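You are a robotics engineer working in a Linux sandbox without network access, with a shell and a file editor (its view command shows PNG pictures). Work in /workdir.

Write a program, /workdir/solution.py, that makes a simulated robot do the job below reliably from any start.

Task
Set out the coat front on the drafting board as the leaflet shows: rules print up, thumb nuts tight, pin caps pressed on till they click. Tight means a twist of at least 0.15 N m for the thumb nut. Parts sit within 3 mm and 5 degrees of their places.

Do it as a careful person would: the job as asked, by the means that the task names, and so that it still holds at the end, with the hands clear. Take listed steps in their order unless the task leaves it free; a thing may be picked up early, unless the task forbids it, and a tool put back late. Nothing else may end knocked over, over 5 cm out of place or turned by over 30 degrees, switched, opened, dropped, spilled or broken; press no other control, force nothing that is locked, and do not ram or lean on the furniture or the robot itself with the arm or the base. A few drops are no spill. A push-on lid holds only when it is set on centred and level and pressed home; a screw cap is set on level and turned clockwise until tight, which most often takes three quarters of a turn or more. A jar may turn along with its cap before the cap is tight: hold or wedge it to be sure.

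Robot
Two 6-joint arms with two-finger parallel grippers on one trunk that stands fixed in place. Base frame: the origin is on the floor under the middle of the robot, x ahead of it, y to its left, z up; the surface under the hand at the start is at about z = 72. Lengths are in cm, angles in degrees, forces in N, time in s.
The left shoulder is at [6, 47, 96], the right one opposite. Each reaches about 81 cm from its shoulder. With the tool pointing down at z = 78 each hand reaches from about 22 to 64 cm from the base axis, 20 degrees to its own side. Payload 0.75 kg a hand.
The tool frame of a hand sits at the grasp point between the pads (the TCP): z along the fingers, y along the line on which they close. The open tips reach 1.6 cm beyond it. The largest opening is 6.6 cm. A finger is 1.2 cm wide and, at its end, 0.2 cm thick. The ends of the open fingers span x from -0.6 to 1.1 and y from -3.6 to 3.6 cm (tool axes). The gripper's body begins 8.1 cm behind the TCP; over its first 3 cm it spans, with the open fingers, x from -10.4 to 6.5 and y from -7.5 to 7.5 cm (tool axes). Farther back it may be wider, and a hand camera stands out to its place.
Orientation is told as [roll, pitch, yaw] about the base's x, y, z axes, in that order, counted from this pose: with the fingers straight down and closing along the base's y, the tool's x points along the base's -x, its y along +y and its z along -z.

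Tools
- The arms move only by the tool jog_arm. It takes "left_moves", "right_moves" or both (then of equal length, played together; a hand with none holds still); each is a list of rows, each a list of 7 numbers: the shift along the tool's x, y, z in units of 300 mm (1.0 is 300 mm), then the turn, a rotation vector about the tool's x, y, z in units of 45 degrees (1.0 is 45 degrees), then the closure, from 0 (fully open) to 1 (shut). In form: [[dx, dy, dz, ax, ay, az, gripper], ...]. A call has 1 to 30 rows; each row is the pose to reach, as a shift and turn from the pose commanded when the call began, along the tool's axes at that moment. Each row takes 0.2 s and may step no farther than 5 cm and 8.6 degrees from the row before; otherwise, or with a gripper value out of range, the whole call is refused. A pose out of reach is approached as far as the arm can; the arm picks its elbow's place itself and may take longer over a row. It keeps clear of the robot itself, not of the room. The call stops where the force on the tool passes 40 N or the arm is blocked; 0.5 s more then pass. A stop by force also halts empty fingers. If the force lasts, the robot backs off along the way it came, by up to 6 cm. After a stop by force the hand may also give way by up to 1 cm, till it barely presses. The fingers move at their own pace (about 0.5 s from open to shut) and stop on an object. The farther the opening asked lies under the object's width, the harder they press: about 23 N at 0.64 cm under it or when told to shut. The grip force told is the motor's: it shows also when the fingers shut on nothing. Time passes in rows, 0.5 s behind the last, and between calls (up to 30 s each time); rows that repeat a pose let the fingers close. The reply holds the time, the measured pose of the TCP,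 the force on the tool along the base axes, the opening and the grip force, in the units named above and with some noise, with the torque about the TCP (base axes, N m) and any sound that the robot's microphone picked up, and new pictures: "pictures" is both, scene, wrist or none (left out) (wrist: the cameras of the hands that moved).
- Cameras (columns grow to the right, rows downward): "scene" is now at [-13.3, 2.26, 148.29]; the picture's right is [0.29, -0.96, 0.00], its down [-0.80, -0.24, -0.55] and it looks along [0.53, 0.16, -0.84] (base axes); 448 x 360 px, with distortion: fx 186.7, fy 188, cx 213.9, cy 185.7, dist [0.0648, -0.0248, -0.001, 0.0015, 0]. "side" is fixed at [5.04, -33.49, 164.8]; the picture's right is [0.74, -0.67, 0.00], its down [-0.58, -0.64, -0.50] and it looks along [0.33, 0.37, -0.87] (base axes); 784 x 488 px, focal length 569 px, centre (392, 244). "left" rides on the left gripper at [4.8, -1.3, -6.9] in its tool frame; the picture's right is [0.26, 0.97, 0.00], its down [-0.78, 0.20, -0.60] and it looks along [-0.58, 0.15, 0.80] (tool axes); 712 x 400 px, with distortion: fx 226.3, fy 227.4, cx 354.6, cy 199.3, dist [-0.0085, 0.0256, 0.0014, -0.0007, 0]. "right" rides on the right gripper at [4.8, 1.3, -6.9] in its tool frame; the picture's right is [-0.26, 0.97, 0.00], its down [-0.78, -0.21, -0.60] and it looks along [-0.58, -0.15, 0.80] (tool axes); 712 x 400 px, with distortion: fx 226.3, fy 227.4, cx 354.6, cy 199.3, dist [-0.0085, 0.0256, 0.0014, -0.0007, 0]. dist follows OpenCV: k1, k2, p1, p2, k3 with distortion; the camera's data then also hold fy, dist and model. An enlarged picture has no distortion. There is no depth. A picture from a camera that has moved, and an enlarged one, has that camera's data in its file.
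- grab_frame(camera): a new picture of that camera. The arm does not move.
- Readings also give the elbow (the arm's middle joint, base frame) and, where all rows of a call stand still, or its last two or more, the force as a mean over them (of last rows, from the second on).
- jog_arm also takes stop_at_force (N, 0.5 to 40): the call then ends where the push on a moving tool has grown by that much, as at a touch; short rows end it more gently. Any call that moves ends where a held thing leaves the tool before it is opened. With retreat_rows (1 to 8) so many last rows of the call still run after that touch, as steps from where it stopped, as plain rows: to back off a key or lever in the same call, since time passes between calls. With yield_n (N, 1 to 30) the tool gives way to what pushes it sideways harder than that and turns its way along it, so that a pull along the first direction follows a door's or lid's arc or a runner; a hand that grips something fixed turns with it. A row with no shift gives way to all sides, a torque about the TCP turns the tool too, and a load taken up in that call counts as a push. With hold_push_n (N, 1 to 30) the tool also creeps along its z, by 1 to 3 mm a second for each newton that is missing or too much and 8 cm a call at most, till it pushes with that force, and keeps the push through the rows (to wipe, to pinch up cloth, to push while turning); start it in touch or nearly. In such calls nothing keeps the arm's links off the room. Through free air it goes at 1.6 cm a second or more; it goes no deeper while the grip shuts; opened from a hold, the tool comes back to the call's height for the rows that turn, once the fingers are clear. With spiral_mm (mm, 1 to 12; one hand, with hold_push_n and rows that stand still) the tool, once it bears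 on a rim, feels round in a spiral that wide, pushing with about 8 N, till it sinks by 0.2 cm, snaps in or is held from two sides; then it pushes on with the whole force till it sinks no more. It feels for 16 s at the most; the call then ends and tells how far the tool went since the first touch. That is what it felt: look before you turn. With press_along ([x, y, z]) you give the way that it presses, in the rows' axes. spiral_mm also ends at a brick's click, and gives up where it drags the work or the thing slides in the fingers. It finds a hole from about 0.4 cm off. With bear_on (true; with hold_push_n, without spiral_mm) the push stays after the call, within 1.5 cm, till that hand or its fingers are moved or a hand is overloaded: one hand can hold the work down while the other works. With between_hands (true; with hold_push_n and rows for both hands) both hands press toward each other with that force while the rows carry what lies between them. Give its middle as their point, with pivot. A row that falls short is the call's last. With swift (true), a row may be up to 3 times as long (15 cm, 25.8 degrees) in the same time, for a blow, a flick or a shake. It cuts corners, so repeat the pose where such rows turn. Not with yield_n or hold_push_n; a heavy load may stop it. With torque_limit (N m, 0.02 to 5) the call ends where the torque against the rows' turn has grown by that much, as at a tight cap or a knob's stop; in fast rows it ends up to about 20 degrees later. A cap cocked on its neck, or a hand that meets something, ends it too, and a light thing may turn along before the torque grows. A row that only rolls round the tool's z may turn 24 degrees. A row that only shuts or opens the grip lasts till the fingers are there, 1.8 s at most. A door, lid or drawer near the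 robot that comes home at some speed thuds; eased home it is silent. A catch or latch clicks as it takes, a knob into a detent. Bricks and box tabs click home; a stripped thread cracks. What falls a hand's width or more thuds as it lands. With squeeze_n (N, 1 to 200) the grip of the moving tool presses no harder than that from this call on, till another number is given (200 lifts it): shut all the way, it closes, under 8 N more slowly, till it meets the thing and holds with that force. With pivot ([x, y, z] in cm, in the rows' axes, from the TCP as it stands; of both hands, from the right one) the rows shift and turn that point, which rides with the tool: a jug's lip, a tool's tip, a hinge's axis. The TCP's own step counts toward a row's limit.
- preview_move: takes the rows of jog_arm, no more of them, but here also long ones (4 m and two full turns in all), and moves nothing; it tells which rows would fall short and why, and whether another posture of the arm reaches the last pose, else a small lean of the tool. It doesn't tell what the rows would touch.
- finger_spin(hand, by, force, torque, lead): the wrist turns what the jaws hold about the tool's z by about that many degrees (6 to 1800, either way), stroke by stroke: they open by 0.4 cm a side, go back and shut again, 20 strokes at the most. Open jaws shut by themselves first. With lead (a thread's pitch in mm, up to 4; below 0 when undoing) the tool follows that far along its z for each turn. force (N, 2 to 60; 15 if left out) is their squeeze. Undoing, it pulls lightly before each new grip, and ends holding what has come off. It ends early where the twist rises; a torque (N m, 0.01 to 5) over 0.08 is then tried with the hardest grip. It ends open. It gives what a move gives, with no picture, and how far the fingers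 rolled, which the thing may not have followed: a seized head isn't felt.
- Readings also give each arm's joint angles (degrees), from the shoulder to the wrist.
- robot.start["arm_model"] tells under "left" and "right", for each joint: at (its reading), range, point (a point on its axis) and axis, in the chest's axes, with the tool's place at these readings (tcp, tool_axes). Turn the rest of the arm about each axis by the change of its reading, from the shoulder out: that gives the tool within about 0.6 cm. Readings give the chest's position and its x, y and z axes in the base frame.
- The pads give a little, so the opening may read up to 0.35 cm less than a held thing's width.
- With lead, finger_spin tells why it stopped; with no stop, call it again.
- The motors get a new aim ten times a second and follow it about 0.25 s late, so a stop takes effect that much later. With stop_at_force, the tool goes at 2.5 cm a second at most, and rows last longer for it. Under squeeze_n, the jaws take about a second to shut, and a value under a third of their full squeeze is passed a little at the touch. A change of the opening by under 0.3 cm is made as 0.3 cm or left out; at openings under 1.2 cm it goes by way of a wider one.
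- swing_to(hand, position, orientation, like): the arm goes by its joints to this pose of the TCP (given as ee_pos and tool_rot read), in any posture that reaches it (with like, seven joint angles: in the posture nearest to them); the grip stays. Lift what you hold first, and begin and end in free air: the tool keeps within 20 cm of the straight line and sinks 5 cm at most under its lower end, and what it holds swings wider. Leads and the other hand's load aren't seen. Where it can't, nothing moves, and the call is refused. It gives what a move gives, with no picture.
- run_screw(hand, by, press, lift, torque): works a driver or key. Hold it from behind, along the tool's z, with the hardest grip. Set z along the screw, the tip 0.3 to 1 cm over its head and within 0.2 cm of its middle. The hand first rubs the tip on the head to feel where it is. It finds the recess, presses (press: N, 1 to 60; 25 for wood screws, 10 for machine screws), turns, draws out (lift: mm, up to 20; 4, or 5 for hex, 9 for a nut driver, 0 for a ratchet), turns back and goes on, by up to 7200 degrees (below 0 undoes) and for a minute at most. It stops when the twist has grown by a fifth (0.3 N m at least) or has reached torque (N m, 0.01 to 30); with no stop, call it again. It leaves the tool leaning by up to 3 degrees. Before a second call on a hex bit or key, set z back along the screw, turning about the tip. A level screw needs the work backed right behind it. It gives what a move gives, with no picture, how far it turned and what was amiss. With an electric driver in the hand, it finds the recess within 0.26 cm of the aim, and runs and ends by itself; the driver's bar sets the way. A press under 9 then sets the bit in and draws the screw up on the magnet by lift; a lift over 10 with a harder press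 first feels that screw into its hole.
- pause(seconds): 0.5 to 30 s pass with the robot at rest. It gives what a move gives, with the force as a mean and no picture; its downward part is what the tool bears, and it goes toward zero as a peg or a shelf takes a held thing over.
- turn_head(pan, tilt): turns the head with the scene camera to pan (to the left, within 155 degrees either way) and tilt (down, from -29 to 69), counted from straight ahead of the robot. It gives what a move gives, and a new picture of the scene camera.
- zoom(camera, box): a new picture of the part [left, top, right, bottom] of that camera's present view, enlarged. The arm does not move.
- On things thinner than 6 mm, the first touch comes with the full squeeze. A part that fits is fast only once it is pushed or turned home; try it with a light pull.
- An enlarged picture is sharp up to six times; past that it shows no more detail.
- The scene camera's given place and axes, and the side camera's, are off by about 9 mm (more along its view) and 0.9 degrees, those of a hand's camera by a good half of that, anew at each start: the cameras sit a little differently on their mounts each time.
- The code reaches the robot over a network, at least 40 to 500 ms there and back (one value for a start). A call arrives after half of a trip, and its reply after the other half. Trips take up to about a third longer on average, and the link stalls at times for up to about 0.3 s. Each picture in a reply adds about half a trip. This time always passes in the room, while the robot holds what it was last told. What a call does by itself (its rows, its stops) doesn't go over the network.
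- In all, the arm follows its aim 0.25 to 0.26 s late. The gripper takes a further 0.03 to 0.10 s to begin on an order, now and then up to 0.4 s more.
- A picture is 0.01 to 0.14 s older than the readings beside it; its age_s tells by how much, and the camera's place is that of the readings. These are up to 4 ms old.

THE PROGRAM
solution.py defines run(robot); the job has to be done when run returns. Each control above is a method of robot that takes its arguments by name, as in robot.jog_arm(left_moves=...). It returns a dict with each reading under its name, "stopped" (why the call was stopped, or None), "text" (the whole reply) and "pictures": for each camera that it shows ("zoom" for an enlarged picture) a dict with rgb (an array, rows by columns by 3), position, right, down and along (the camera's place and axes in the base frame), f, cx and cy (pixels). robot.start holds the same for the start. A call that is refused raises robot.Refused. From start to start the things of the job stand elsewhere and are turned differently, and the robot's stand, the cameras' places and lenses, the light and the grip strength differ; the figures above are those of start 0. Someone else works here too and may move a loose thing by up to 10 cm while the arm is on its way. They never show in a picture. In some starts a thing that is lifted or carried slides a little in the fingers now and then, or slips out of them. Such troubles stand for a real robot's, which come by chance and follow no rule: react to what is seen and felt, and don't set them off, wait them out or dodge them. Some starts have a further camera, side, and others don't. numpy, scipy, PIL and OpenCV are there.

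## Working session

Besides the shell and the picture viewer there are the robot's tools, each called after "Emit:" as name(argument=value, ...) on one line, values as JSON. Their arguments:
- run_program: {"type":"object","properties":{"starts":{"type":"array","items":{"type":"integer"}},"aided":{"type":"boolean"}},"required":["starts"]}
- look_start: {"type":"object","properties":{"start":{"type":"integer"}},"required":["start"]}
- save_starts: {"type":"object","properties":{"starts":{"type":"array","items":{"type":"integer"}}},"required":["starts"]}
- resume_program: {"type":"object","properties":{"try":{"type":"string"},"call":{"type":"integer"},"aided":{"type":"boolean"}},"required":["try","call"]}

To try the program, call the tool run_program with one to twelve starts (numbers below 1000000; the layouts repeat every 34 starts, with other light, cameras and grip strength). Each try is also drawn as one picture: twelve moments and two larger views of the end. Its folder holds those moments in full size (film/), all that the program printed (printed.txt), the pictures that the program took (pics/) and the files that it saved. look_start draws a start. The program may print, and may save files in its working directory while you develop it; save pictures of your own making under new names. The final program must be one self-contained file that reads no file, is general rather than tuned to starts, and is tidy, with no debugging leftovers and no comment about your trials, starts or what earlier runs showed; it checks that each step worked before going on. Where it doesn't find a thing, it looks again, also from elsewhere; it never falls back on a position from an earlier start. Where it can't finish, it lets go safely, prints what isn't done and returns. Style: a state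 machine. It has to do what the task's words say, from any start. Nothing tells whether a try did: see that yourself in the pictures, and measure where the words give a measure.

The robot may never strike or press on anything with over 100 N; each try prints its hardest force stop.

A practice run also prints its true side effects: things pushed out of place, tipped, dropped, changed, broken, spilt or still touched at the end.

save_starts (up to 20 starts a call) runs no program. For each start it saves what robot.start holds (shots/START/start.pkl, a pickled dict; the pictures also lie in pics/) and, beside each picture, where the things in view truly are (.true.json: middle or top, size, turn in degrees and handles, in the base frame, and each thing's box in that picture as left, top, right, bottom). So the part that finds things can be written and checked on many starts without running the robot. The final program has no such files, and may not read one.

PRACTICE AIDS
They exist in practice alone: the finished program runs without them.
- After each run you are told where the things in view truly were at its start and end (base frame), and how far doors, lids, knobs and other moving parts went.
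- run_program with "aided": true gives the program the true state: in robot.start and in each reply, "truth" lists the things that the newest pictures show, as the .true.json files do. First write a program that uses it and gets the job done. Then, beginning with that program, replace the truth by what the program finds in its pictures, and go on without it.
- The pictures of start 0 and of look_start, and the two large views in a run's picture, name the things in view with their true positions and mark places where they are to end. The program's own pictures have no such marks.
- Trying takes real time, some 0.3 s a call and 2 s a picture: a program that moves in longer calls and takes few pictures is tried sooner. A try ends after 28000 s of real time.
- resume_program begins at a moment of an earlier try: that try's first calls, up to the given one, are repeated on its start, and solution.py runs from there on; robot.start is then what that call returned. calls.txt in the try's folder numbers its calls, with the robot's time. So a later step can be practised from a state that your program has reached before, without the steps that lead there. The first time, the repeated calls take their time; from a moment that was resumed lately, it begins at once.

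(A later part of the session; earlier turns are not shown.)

View /workdir/tmp/m1.png

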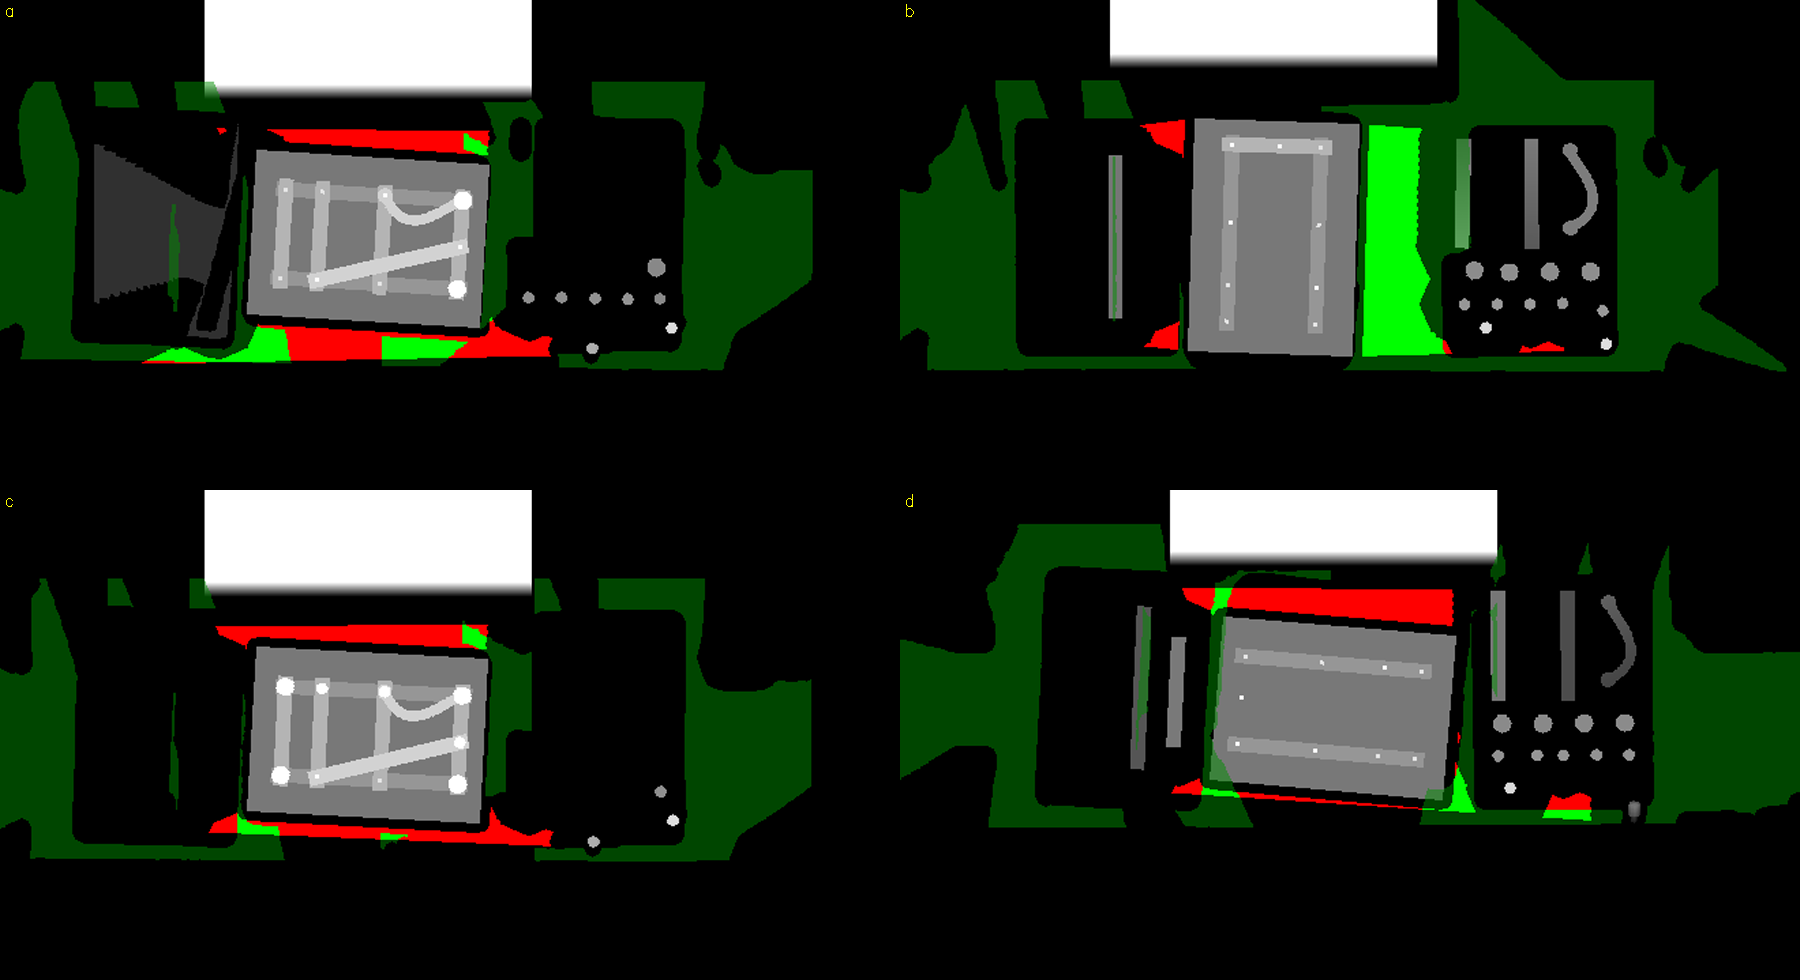

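```bash
cd /workdir; n=$(grep -n "SETBACK in CHECK long" runs/050_start102/out.txt | cut -d: -f1); sed -n "$((n-95)),$((n+6))p" runs/050_start102/out.txt | grep -vE "^ +(r|z) |board [0-9]" | cut -c1-170; grep -n -B32 -A3 "passed its limit" runs/050_start102/out.txt | grep -vE " +(r|z) " | cut -c1-170
```

```text
57 long rule refit 0.98 0.69 [-0.29 -0.42 -0.06  0.06  0.25 -0.05]
58 long rule refit 0.93 0.69 [-0.07  0.38 -0.27 -0.28  0.21 -0.07]
  INSERT long rule 0 True shift 0 off 0.04 height 0.16 of 1.35 [ 0.16  0.13  0.07 -0.01]
== INSPECT call 224 t 439.6
59 inspect
  bears out long rule 125 0.96 [-1.41 -0.44  0.46 -0.35  0.02  0.14]
== checkpoint call 226 t 445.9 CHOOSE 1 long rule
== CHECK call 226 t 445.9
60 long rule refit 0.97 1.00 [-0.08 -0.62 -0.18  0.02 -0.01 -0.03]
CHECK long rule 0.97 [-0.14 -0.61 -0.24 -0.12 -0.61 -0.21 -0.07 -0.62 -0.17 -0.02 -0.62 -0.12]
== checkpoint call 227 t 447.8 CHOOSE 2 long rule
== LOCATE call 227 t 447.8
  flat 0.90 -> 0.73 sunk 0.00 [-9.52  1.71 -5.71  0.    1.94  0.65]
  scale chest rule [ 3.44 10.86] [285 285]
61 chest rule locate 0.90 1.00 [ 53.98 -15.89  72.58] [ 3.4   3.65 -7.82 -0.   -1.93 -0.62]
== checkpoint call 231 t 458.4 PLAN 2 chest rule
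plan right transfer [-11.98   2.5    0.  ] tilts [7, 5] hold [4.62 0.   1.57] sweep 0 [5.23 1.12 0.46 3.66]
== PICK call 231 t 458.4
62 chest rule refit 0.61 1.00 [-3.89 -3.35  2.99 -0.02 -0.29  0.68]
  down [-0.27  0.35  0.19  0.15 -0.14  0.12] [-13.5 -10.1   3.9]
  shut [-0.28  1.14  0.08  0.05 -0.23  0.11] [-12.3 -11.1   3.5] 1.9 33.2
== CARRY call 241 t 475.4
63 chest rule refit 0.90 0.91 [ 0.26  1.18  5.97  2.28 -1.09  0.79]
== SET_DOWN call 242 t 481.2
!! SETBACK in SET_DOWN chest rule -> PLAN
== checkpoint call 250 t 490.8 PLAN 2 chest rule
plan left final [2.1 0.  0.5] tilts [0, 0] hold [-1.71  0.    1.55] sweep 0 [0.66 0.19 0.47 0.  ]
== PICK call 250 t 490.8
64 chest rule refit 0.86 0.21 [ 0.42 -0.53 -0.13  0.07 -0.03  0.19]
  down [ 0.48 -1.35  0.63 -0.73 -0.23 -0.06] [ 10.3 -14.2  -1.7]
  shut [-0.02 -1.16  0.01 -0.64 -0.26 -0.06] [ 5.3 -9.5  0.6] 1.88 32.4
== CARRY call 264 t 513.8
!! board doubted 118 63 [ 0.32  1.71  0.15 -0.01 -0.06 -0.31]
65 chest rule refit 0.89 0.80 [-1.36 -0.08  0.31  0.08  0.24 -0.16]
== checkpoint call 265 t 518.8 INSERT 2 chest rule
!! board doubted 124 66 [ 0.35  1.83  0.08 -0.02 -0.04 -0.23]
66 chest rule refit 0.90 0.82 [-1.16 -0.2  -0.32 -0.1  -0.41 -0.03]
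!! board doubted 102 53 [-0.04  1.81 -0.06  0.05 -0.2  -0.12]
67 chest rule refit 0.76 0.81 [-0.49 -0.01 -1.16  0.15  1.25 -0.37]
  INSERT chest rule 0 True shift 0 off 0.15 height 0.24 of 0.85 [0.24 0.  ]
== INSPECT call 283 t 539.1
68 inspect
  bears out long rule 142 0.32 [ 3.18  1.3  -5.57  0.06 -0.    0.64]
  bears out long rule 92 0.99 [ 1.82 -0.15 -3.94 -0.01  0.01  0.11]
== checkpoint call 285 t 542.4 CHOOSE 1 chest rule
== CHECK call 285 t 542.4
  bears out long rule 187 0.20 [ 2.46  0.55 -3.1  -0.37  0.03  1.28]
!! SETBACK in CHECK long rule -> CHOOSE
== checkpoint call 286 t 544.4 CHOOSE 1 long rule
== UNCOVER call 286 t 544.4
!! SETBACK in UNCOVER long rule -> CHOOSE
== checkpoint call 286 t 544.4 CHOOSE 1 long rule
== LOCATE call 286 t 544.4
  scale chest rule [ 4.98 64.14] [285 285]
374-75 long rule refit 0.92 0.87 [ 0.71 -0.77 -3.55  0.55 -0.05 -0.28]
377-  down [-0.54  0.19 -1.32  0.3   0.   -0.1 ] [-6.3  4.9  3.1]
378-  shut [ 0.44 -0.02  0.01  0.08 -0.18  0.1 ] [-5.8  5.4  1.9] 1.88 33.2
379-== CARRY call 345 t 644.5
380-!! MISHAP <run_path>.Slip: stopped in row 3 (left hand): the held thing left the tool; the commanded pose is now the measured one
381-!! SETBACK in CARRY long rule -> RECOVER
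382-== RECOVER call 346 t 646.1
383-== INSPECT call 349 t 650.0
384-76 inspect
385-  bears out long rule 108 0.99 [-1.3  -0.31  0.55  0.25 -0.02  0.74]
386-== checkpoint call 351 t 655.7 CHOOSE 1 long rule
387-== checkpoint call 351 t 655.7 SEARCH 1 long rule
388-77 search [38.67 13.11 74.  ] ['long rule']
389-  scan long rule 0.98 0.77 [38.88 12.6  74.59]
390-== checkpoint call 352 t 660.3 CHOOSE 1 long rule
391-== LOCATE call 352 t 660.3
392-!! board doubted 278 277 [-4.06  5.07  0.13 -0.08  0.08  0.25]
393-  scale long rule [ 0.66 17.93] [610 610]
394-78 long rule locate 0.96 1.00 [38.88 12.63 74.32] [ 0.05  0.43 -0.16  0.03 -0.   -0.1 ]
395-== checkpoint call 353 t 664.9 PLAN 1 long rule
396-plan left final [0.5 6.5 0. ] tilts [0, 0] hold [-2.14  0.    1.55] sweep 0 [1.5  0.72 0.78 0.  ]
397-== PICK call 353 t 664.9
398-!! board doubted 168 163 [-5.02  4.63 -0.65 -0.03  0.02  0.15]
399-!! BOARD MOVED 168 163 [-5.02  4.63 -0.65 -0.03  0.02  0.15]
400-79 long rule refit 0.97 0.62 [ 0.29 -0.53 -0.06  0.37 -0.04  0.02]
403-  down [ 0.67 -0.1  -0.3  -0.19 -0.05  0.25] [-6.1  5.5  2.7]
404-  shut [ 0.89 -0.37  0.09 -0.07  0.14  0.16] [-7.8  7.9  2.6] 1.9 32.6
405-== CARRY call 361 t 678.1
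406:!! MISHAP <run_path>.Mishap: stopped in row 5 (left hand): the force on the tool passed its limit at 40 N (the readings are from after the stop); the commanded pose i
407-!! SETBACK in CARRY long rule -> RECOVER
408-== RECOVER call 362 t 679.8
409-== CARRY call 364 t 682.4
```

```bash
cd /workdir && wc -l src/*.py && cat build.py && ls runs | tail -20
```

```text
   185 src/10_geometry.py
   145 src/20_view.py
   144 src/30_board.py
   323 src/40_arm.py
    76 src/45_setup.py
   384 src/50_parts.py
   166 src/60_scene.py
   198 src/70_plan.py
   853 src/80_job.py
    92 src/debug.py
  2566 total
import sys,glob,re
# build.py [experiment.py | --final]: joins src/NN_*.py into solution.py
text=''.join(open(f).read() for f in sorted(glob.glob('/workdir/src/[0-9]*.py')))
arg=sys.argv[1] if len(sys.argv)>1 else ''
if arg=='--final':
    text=''.join(l for l in text.splitlines(True) if not l.rstrip().endswith('#D'))
else:
    text+=open('/workdir/src/debug.py').read()
    open('/workdir/dev/lib.py','w').write(text)
    if arg: text+='\n'+(open('/workdir/dev/x_base.py').read() if 'main' not in arg else '')+open(arg).read()
open('/workdir/solution.py','w').write(text)
compile(text,'solution.py','exec')
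print(len(text.splitlines()),'lines')
046_start68
046_start76
047_start58
047_start60
047_start62
047_start64
048_start52
048_start6
048_start64
049_start17
049_start6
049_start64
050_start102
050_start106
050_start65
050_start74
050_start85
050_start86
050_start90
050_start98
```

```bash
cd /workdir && sed -n 1,420p src/80_job.py
```

```text
# ----------------------------------------------------------------------------
# The two hands at work: getting about, finding parts, and fitting them
# ----------------------------------------------------------------------------

SURE = 0.68  # the quality of a fit from which on a part counts as found
TRAY_TOP = 74.5  # nothing on a tray but its parts stands higher
PITCH = 0.1 / (2 * np.pi)  # how far a nut sinks for each radian
TWIST = 0.18  # N m at which a nut counts as tight
RUB = 5.0  # N with which a rule is worked to and fro as it is pressed down


class Hands:
    """One arm works at a time, the other waits out of the way."""

    def __init__(self, robot, board):
        self.board = board
        self.arms = [Arm(robot, name, board) for name in ('left', 'right')]
        self.arm = None
        self.random = np.random.default_rng(0)

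    @property
    def clicked(self):
        return any(arm.clicked for arm in self.arms)

    def listen_anew(self):
        for arm in self.arms:
            arm.clicked = False

    def rest_pose(self, arm):
        return pose(tool_down(0), (30, 50 * arm.side, 100))

    def park(self):
        if self.arm:
            self.travel(self.arm, self.rest_pose(self.arm))
            self.arm.swing(self.arm.told)
        self.arm = None

    def travel(self, arm, goal, **options):
        """Takes a hand up, across and down to a pose, no higher than it has to go."""
        if arm is not self.arm:
            self.park()
            self.arm = arm
            arm.wait()
        terrain, points = Terrain(self.board, without=arm.load), [finger_points(arm.opening, PLAY), BODY]
        if arm.load:
            points.append(apply(inv(arm.hold), arm.load.shape.hull))
        path = np.array([arm.calibration.modelled(q) for q in [arm.q] + arm.route(arm.q, arm.calibration.joints(goal), 1.5)])
        level = (path[:, 2, 3] + 1.2 - terrain.gap(terrain.unknown, carry(path, np.vstack(points)))).max()
        arm.move(*[raised(T, level - T[2, 3]) for T in (arm.tool, goal) if T[2, 3] < level - 0.3], goal, **options)

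    def view_of(self, point, distance, lengthwise=None, slant=0.0):
        """A look at a point from about slant off the vertical, with the picture's long side along the heading
        lengthwise; None if it is out of reach. No two looks are quite alike."""
        yaw, tilt = grid(np.arange(0, 360, 15), np.arange(-30, 51, 10)).T * DEG
        R, whim = tool_down(yaw, tilt), self.random.uniform(0, 0.4, len(yaw))

        def candidates(arm):
            sight = R @ [-0.3, 0.08 * arm.side, 0.95]
            cost = whim + 4 * (np.arccos(-sight[:, 2]) - slant) ** 2 + (0 if lengthwise is None else 4 * np.cos(yaw - lengthwise) ** 2)
            T = poses(R, point - R @ arm.mount[:3, 3] - distance * sight)
            return T, cost + 0.15 * np.abs(arm.calibration.postures(T)[0][:, 5] - arm.q[5])

        arm, T = easiest(self.arms, Terrain(self.board), candidates, finger_points(FULL_OPENING), self.arm)
        if arm is None:
            return None
        if arm.closure and arm is self.arm:
            arm.move(raised(arm.tool, 2.5))
        arm.set_opening(FULL_OPENING)
        self.travel(arm, T, dwell=1, pictures='wrist')
        return arm.look()

    def study(self, shape, T):
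        """A look at a part from where its pose shows best."""
        if isinstance(shape, Plate):
            return self.view_of(shape.middle_of(T), 17.5, heading(T[:2, 0]))
        return self.view_of(shape.middle_of(T), 14, slant=25 * DEG)

    def examine(self, view, shape, fit):
        """A round part's fit made sure of in an enlarged picture."""
        middle = shape.middle_of(fit.T)
        close = self.arm.enlarge(view, middle, 2.4)
        best = shape.examine(close, fit.T, self.board.ground(middle))
        log(keep(close, 'examine', best), shape.name, 'examine %.2f -> %.2f' % (fit.merit, best.merit), middle, 'lean %.0f' % (np.arccos(np.clip(best.T[2, 2], -1, 1)) / DEG))  #D
        return best

    def upper_face(self, view, shape, fit):
        """Which face a rule shows, and its fit. A straight one has a scale on its front; the curved one is lopsided."""
        if not shape.straight:
            T = fit.T @ flat(0, 0, 0, np.pi)
            rival = shape.other.best_fit(view, T, shape.doubt(T, 0.5, 0.7, 3), 3, (10, 5, 3, 2))
            log('  faces %.2f %.2f' % (fit.merit, rival.merit))  #D
            return (shape.other, rival) if fit < rival else (shape, fit)
        printed = shape.shows_scale(view, fit.T) or shape.shows_scale(self.arm.enlarge(view, shape.middle_of(fit.T), 2.5), fit.T)
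        return shape.kind if printed else shape.kind.other, fit

    def scan(self, view, point, shapes):
        """Adds the parts that a view shows around a point to the known things."""
        ground = self.board.ground(point)
        for shape in [guise for shape in shapes for guise in shape.guises]:
            for fit in shape.detect(view, np.r_[point[:2], ground + 0.7 * isinstance(shape, Plate)], 20):
                if fit.merit >= 0.4 and fit.in_sight >= 0.6:
                    self.consider(view, shape, fit)

    def consider(self, view, shape, fit):
        """Takes a fit for a new thing, or for a better sight of a doubtful one, unless a known thing explains it."""
        things, middle = self.board.things, shape.middle_of(fit.T)
        near = [thing for thing in things if thing.covers(middle, 0.7)]
        doubtful = [thing for thing in near if thing.shape.kind is shape.kind and not thing.place and thing.quality < SURE]
        if any(thing.shape.kind is shape.kind or fit.merit < 0.8 for thing in near if thing not in doubtful):
            return
        if isinstance(shape, Round):
            fit = self.examine(view, shape, fit)
            if any(thing.shape is shape and np.linalg.norm(thing.middle - shape.middle_of(fit.T)) < 1.3 * shape.radius
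                   for thing in things if thing not in doubtful):
                return
        askew = 0.3 < abs(fit.T[2, 2]) < 0.9 and not self.board.under(middle)
        quality = fit.merit * min(1.0, fit.in_sight + 0.15) * (0.8 if askew else 1.0)
        log('  scan', shape.name, '%.2f %.2f' % (fit.merit, fit.in_sight), shape.middle_of(fit.T))  #D
        if quality > max([0.55] + [thing.quality for thing in doubtful]):
            things[:] = [thing for thing in things if thing not in doubtful] + [Thing(shape, at_rest(shape, fit.T), quality)]
            if quality >= SURE:
                self.board.found_at.append(apply(fit.T, shape.hull))

    def refit(self, view, shape, T, prior, reaches=(8, 4, 2), either_way=False):
        """The pose of a part near T; that of a round one from an enlarged picture, and if asked, either way up."""
        fit = shape.best_fit(view, T, prior, 8, reaches)
        if isinstance(shape, Round) and fit.merit > 0.15:
            view = self.arm.enlarge(view, shape.middle_of(fit.T), shape.height / 2 + 1.0 + 0.4 * either_way)
            moved = view.tool @ inv(self.arm.tool)
            fit = max(shape.fit(view, moved @ start, prior, reaches, moved @ T) for start, reaches in ((fit.T, (10, 5, 3, 2)), (T, (24, 12, 6, 3, 2))))
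            if either_way:
                other = shape.flipped(fit.T)
                fit = max(fit, shape.fit(view, other, shape.doubt(other, 0.3, 0.3, 3), (10, 5, 3, 2)), key=shape.support)
            fit.T = inv(moved) @ fit.T
        log(keep(view, 'refit', fit), shape.name, 'refit %.2f %.2f' % (fit.merit, fit.in_sight), tw(twist_between(T, fit.T)))  #D
        return fit

    def bears_out(self, view, thing):
        """Whether a view shows the outline of a placed part where it belongs, or too little of it to tell."""
        shape = thing.shape
        fit = shape.best_fit(view.beneath(thing.place.things_above()), thing.T, shape.doubt(thing.T, 0.1, 0.25, 1), 3, (5, 3, 2))
        outline = fit.agrees[fit.kinds == shape.OUTLINE]
        log('  bears out', shape.name, len(outline), '%.2f' % (outline.mean() if len(outline) else -1), tw(twist_between(thing.T, fit.T)))  #D
        return len(outline) < 30 or outline.mean() >= 0.5

    def check_hold(self):
        """Finds how the part sits in the fingers, between which it can only slide and swivel; False if it isn't seen."""
        arm, shape = self.arm, self.arm.load.shape
        view = arm.look()
        T = arm.held
        lever = twists_about(apply(view.tool, [PAD, 0, TIP - 0.3]), view.tool[:3, :3], T[:3, 3])
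        spread = lever @ np.diag([0.3, 0.12, 0.25, 1.2 * DEG, 4 * DEG, 1.2 * DEG]) ** 2 @ lever.T
        if isinstance(shape, Round):
            spread[3:, 3:] += np.outer(T[:3, 2], T[:3, 2]) * (12 * DEG) ** 2
        fit = self.refit(view, shape, T, np.linalg.inv(spread))
        log('   board', view.board_fit.seen, view.board_fit.agreeing, tw(twist_between(self.board.T, view.board_fit.T)))  #D
        seen = fit.merit > 0.4 or (fit.merit > 0.25 and fit.share > 0.75)  # the hand's shadow may hide its colour
        if seen:
            arm.hold = inv(fit.T) @ view.tool
        return seen

    def lower(self, target, heights, free_above):
        """Takes the held part down through heights above target, keeping it in line, until it is held up."""
        arm, bias = self.arm, np.zeros(6)
        for height in heights:
            goal = raised(target, height)
            free = height > free_above
            for attempt in range(10 if free else 2):
                arm.move(nudged(goal, bias) @ arm.hold, pace=1.0, touching=not free)
                miss = apply(arm.held, arm.load.shape.holes) - apply(goal, arm.load.shape.holes)
                off, lag = np.linalg.norm(miss[:, :2], axis=1).max(), (arm.tool[2, 3] - (goal @ arm.hold)[2, 3])
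                log('    z %.2f' % height, miss.mean(0) * 10, 'off %.2f' % (off * 10), arm.force, arm.reply.get('heard') or '')  #D
                if (off < 0.06 + 0.007 * attempt and abs(lag) < 0.15) if free else (off < 0.13 or lag > 0.3):
                    break
                if not free:
                    bias = np.clip(bias + 0.5 * twist_between(arm.held, goal) * [1, 1, 0, 0, 0, 1], -0.3, 0.3)
            if not free and lag > 0.42:
                break
        arm.move(raised(nudged(target, bias) @ arm.hold, arm.tool[2, 3] - (target @ arm.hold)[2, 3] - 0.1), pace=1.0, touching=True, pictures='wrist')

    def loosen(self):
        thing, self.arm.load = self.arm.load, None
        if not thing.place:
            thing.T = self.arm.held
        self.arm.grip(thing.shape.width + PLAY)

    def withdraw(self):
        self.arm.move(raised(self.arm.tool, 2.5), pace=2.0, touching=True)

    def put_down(self, target):
        self.lower(target, [0.4, 0.1, -0.15], 0.3)
        self.loosen()
        self.withdraw()

    def reach_down(self, grasp):
        """Lowers the open fingers around a part by small steps; gives how far above grasp they have come to rest."""
        arm, tip = self.arm, apply(grasp, [PAD, 0, TIP])
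        aim = 0.5 if self.board.under(tip) else max(0.5, TRAY_TOP - tip[2])
        arm.move(raised(grasp, aim), pace=1.5)
        arm.settle(raised(grasp, aim), 0.12, 1.0, 4)
        miss, bias = arm.tool[:3, 3] - grasp[:3, 3], np.zeros(3)
        for _ in range(int(aim / 0.3) + 5):
            aim = max(aim - 0.33, 0) if aim > 0 else aim - 0.12 * (miss[2] > 0.1)
            arm.move(shifted(raised(grasp, aim), bias), pace=1.0, touching=True)
            before, miss = miss[2], arm.tool[:3, 3] - grasp[:3, 3]
            bias = np.clip(bias - 0.4 * miss * [1, 1, 0], -0.2, 0.2)
            log('    r %.2f' % aim, miss * 10, arm.force)  #D
            if miss[2] - aim > 0.45 and before - miss[2] < 0.08:
                break
            if aim <= 0 and miss[2] < 0.12 and np.linalg.norm(miss[:2]) < 0.16:
                break
        if miss[2] - aim > 0.25:
            arm.move(raised(arm.tool, 0.05), pace=1.0, touching=True)
        log('  down', tw(twist_between(grasp, arm.tool)), arm.force)  #D
        return arm.tool[2, 3] - grasp[2, 3]

    def take(self, thing, grasp):
        """Shuts the fingers, which stand around a thing at the pose grasp; False if they don't find it."""
        arm = self.arm
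        arm.grip(0)
        log('  shut', tw(twist_between(grasp, arm.tool)), arm.force, arm.opening, arm.reply[arm.name + '_grasp_force'])  #D
        if abs(arm.opening - thing.shape.width + 0.15) < 0.3:
            arm.load, arm.hold = thing, inv(thing.T) @ grasp
        else:
            arm.grip(thing.shape.width + thing.play)
        return arm.load is not None

    def hand_over(self, taker, hold):
        """The other hand takes the upright rule by its far face; False if it can't. The empty hand goes back to rest."""
        giver, thing, self.arm = self.arm, self.arm.load, taker
        out = thing.T[:3, 2]
        try:
            taker.set_opening(thing.shape.width + PLAY + 0.6)
            taker.wait()
            taker.move(shifted(thing.T @ hold, 10 * out), shifted(thing.T @ hold, 2.5 * out), dwell=1, pictures='wrist')
            fit = self.refit(taker.look(), thing.shape, thing.T, stiffness(0.15, 0.7))
            if fit.merit > 0.5:
                thing.T = fit.T
            grasp = shifted(thing.T @ hold, -0.2 * out)
            taker.settle(shifted(grasp, 1.2 * out), 0.12, 1.0, 3)
            taker.settle(grasp, 0.12, 1.0, 3)
            return self.take(thing, grasp)
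        finally:
            self.arm, holder = (giver, taker) if taker.load else (taker, giver)
            self.arm.load = None
            self.arm.grip(thing.shape.width + PLAY + 0.6)
            self.arm.move(shifted(self.arm.tool, (-8 if taker.load else 8) * out), pace=2.0, touching=True)
            self.park()
            self.arm = holder

    def draw_board(self, way):
        """Draws the board over the table by short steps, easing its weight a little, and finds it anew."""
        board, length = self.board, np.linalg.norm(way)
        arm, grasp = pin_grip(self.arms, board, way)
        if arm is None:
            return
        arm.set_opening(PIN_WIDTH + PLAY)
        self.travel(arm, raised(board.T @ grasp, 3.5), dwell=1, pictures='wrist')
        arm.look()
        log('slide', arm.name, way, grasp[:3, 3], 'tilt', lean(grasp))  #D
        grasp = board.T @ grasp
        arm.settle(raised(grasp, 1.6), 0.15, 1.0, 3)
        if self.reach_down(grasp) < 0.4:
            board.adrift, moved = True, np.zeros(3)
            try:
                arm.grip(0)
                log('  slide grip', arm.opening, arm.force)  #D
                for pull in np.arange(0.5, length + 3, 0.4):
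                    arm.move(shifted(grasp, pull * way / length + 0.6 * UP), pace=1.0, touching=True)
                    moved = (arm.tool[:3, 3] - grasp[:3, 3]) * [1, 1, 0]
                    log('  slid %.1f' % pull, arm.tool[:3, 3] - grasp[:3, 3], arm.opening, arm.force)  #D
                    if np.linalg.norm(moved) > length:
                        break
                arm.move(arm.tool, pace=1.0, touching=True)
            finally:
                board.move_to(shifted(board.T, moved))
                arm.grip(PIN_WIDTH + PLAY)
        self.withdraw()
        self.view_of(board.T[:3, 3], 20)

    def turn_about(self, axis, hold, start, end, **options):
        """Swings the hand about the z of axis from one angle to another, sinking as a nut's thread does."""
        angles = np.linspace(start, end, int(abs(end - start) / (7.3 * DEG)) + 2)[1:]
        self.arm.follow([self.arm.calibration.joints(axis @ flat(0, 0, angle * PITCH, angle) @ hold) for angle in angles], **options)

    def stroke(self, nut, hold, sweep):
        """Turns the held nut clockwise and lets go of it. Gives the angle turned, and what speaks for a tight nut:
        1 if it has withstood the twist, and half of that if it has thrown the fingers off."""
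        arm, refusal = self.arm, 0.0
        try:
            self.turn_about(nut, hold, 0, -sweep, touching=True, torque_limit=TWIST)
        except Resistance:
            refusal = 1.0
        except Slip:
            refusal = 0.5
        arm.load = None
        angle = -wrap(heading((inv(nut) @ arm.tool @ inv(hold))[:2, 0]) + sweep / 2) + sweep / 2
        log('  stroke %.0f of %.0f' % (angle / DEG, sweep / DEG), refusal, (inv(nut) @ arm.tool @ inv(hold))[:3, 3] * 10, arm.force, arm.reply[arm.name + '_ft_torque'], arm.opening, arm.reply.get('heard') or '')  #D
        if arm.opening < NUT.width - 1.0:
            self.withdraw()
        arm.grip(NUT.width + PLAY)
        return angle, refusal

    def approach(self, move, height):
        """Brings the open fingers over a nut that is so high on its stud."""
        move.arm.set_opening(NUT.width + PLAY)
        self.travel(move.arm, raised(self.board.T @ move.target, height + 2) @ move.hold, dwell=1, pictures='wrist')
        move.arm.look()
        move.arm.settle(raised(self.board.T @ move.target, height + 2) @ move.hold, 0.15, 1.0, 2)

    def screw(self, nut, down_to):
        """Turns a nut on its stud stroke by stroke, watching it sink, till it is down to a height or goes no farther.
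        Gives its height then, and whether it goes no farther."""
        place, (arm, _, hold, target, _, sweep) = nut.place, nut.place.move
        height = lowest = nut.T[2, 3] - place.T[2, 3]
        unseen, due, idle, refusals, stuck, in_line = 0, 300 * DEG, 0, 0, False, arm.load is nut
        while True:
            if not in_line:
                self.approach(place.move, height)
            nut.T = T = raised(self.board.T @ target, height)
            if not arm.load:
                arm.settle(T @ hold, 0.12, 1.0, 3)
                if not self.take(nut, T @ hold):
                    break
            reach = 50 * DEG if refusals else max(height, 0) / PITCH + 60 * DEG
            angle, refusal = self.stroke(raised(T, -0.15 * (height > 0.5)), hold, min(sweep, reach))
            refusals, unseen = refusals + refusal, unseen + angle
            nut.T, height = T @ flat(0, 0, -angle * PITCH, -angle), max(height - angle * PITCH, 0)
            if refusal or unseen > due or height <= down_to:
                fit = self.refit(arm.look(), NUT, nut.T, NUT.doubt(nut.T, 0.15, 0.3, 1.5))
                if fit.merit > 0.5:
                    height = fit.T[2, 3] - place.T[2, 3]
                lowest, idle, refusals = (height, 0, refusals * bool(refusal)) if height < lowest - 0.03 else (lowest, idle + unseen, refusals)
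                unseen, due = 0, np.clip((height - max(down_to, 0)) / PITCH, 120 * DEG, (300 if idle else 900) * DEG)
                log('  sunk to %.2f mm, idle %.0f, merit %.2f' % (height * 10, idle / DEG, fit.merit), refusals)  #D
            stuck = refusals >= 1.5 or idle > 3 * np.pi
            if stuck or height <= down_to:
                break
            in_line = np.linalg.norm((inv(T) @ arm.tool @ inv(hold))[:3, 3]) < 0.6
            if in_line:
                self.turn_about(raised(self.board.T @ target, height + angle * PITCH), hold, -angle, 0)
        nut.T = raised(self.board.T @ target, height)
        self.withdraw()
        arm.swing(arm.told)
        return height, stuck

    def touch(self, thing, points, way=np.zeros(3)):
        """Sets the shut fingers on the handiest of some points of a part, with room to go on along way. Gives the pose, if any."""
        k, yaw, tilt = grid(np.arange(len(points)), np.arange(0, 360, 10) * DEG, np.arange(-30, 56, 5) * DEG).T
        R, whim = tool_down(yaw, tilt), self.random.uniform(0, 0.2, len(yaw))
        corners = np.c_[PAD + FINGER[-1, 1] * np.clip(tilt / (8 * DEG), -1, 1), 0 * tilt, TIP + 0 * tilt]
        T = poses(R, points[k.astype(int)] - np.einsum('nij,nj->ni', R, corners))
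        terrain, fingers = Terrain(self.board, without=thing), finger_points(0)
        lengthwise = isinstance(thing.shape, Plate) * (R[:, :, 0] @ thing.T[:3, 0]) ** 2  # the tips go across a rule

        def candidates(arm):
            onward = [effort(arm, terrain, pose(np.eye(3), share * way) @ T, fingers) for share in (0.5, 1) if way.any()]
            return T, whim + 0.3 * k + lengthwise + sum(onward)

        arm, best = easiest(self.arms, terrain, candidates, fingers, self.arm, shoulder_limit=67.5)
        if arm:
            arm.set_opening(0)
            self.travel(arm, raised(best, 1.0), dwell=1, pictures='wrist')
            arm.look()
            arm.settle(raised(best, 0.4), 0.1, 1.0)
            arm.move(raised(best, -0.1), pace=1.0, touching=True)
        return best

    def slide(self, thing, way):
        """Slides a rule along way under the shut fingers, which go a little farther, since it lags."""
        spots = thing.shape.inner[np.argsort(np.linalg.norm((thing.shape.inner - thing.shape.middle) * [0.4, 1, 0], axis=1))[:6]]
        T = self.touch(thing, apply(thing.T, spots), way)
        if T is not None:
            log('  slide', self.arm.name, 'tilt', lean(T), tw(twist_between(T, self.arm.tool)), self.arm.force)  #D
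            self.arm.move(raised(T, -0.35), pace=1.0, touching=True)
            log('  slide', tw(twist_between(T, self.arm.tool)), self.arm.force)  #D
            self.arm.move(shifted(T, way * (1.1 + 0.5 / np.linalg.norm(way)) - 0.35 * UP), pace=0.6, touching=True)
            log('  slid', tw(twist_between(T, self.arm.tool)), self.arm.force)  #D
            thing.T = shifted(thing.T, way)
            self.withdraw()

    def press(self, thing, points, forces, down_to):
        """Presses with the shut fingers on one of some points of a part, with forces that add up, till a cap clicks
        or the fingers are down to a height, which it gives. A rule that hangs on its pins is rubbed as well."""
        T, arm = self.touch(thing, points), self.arm
        if T is None:
            return -np.inf
        resting = arm.command
        log('  press', arm.name, 'tilt', lean(T), tw(twist_between(T, arm.tool)), arm.force)  #D
        for step, newtons in enumerate(forces):
            if arm.lowest < down_to or (thing.shape is CAP and self.clicked) or (step and np.linalg.norm(arm.force) > 35):
                break
            arm.push_down(apply(T, [PAD, 0, TIP]), newtons)
            log('   push', newtons, tw(twist_between(T, arm.tool)), arm.force, arm.clicked)  #D
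            if isinstance(thing.shape, Plate) and step and arm.lowest > down_to:
                arm.rub(apply(T, [PAD, 0, TIP]), RUB)
                log('   rubbed', tw(twist_between(T, arm.tool)), arm.force)  #D
        height = arm.lowest
        arm.play([(arm.command + resting) / 2, resting])
        arm.move(raised(arm.tool, 2.0), pace=1.5, touching=True)
        return height


# ----------------------------------------------------------------------------
# The job as a state machine: each state does one step, checks it, and names the next state
# ----------------------------------------------------------------------------

State = Enum('State', 'PREPARE SEARCH DRAW_CLOSER CHOOSE LOCATE PLAN MAKE_ROOM PICK TURN_OVER CARRY SET_DOWN INSERT CHECK '
                      'RUN_DOWN TIGHTEN PRESS INSPECT UNCOVER RECOVER FINISH REPORT END')
FULL_STRETCH = 72.0  # up to here from a shoulder a hand can still work among the parts on the board
DRAW = 3.9  # how far the board is drawn closer if it stands beyond that
HANGS = 0.3  # a rule that is seen to lie higher than this may hang on a pin
SEATED = 0.15  # one that is felt to lie no higher than this is down
PATIENCE = 16  # setbacks at one place before giving up


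class Job:
    def __init__(self, robot):
```

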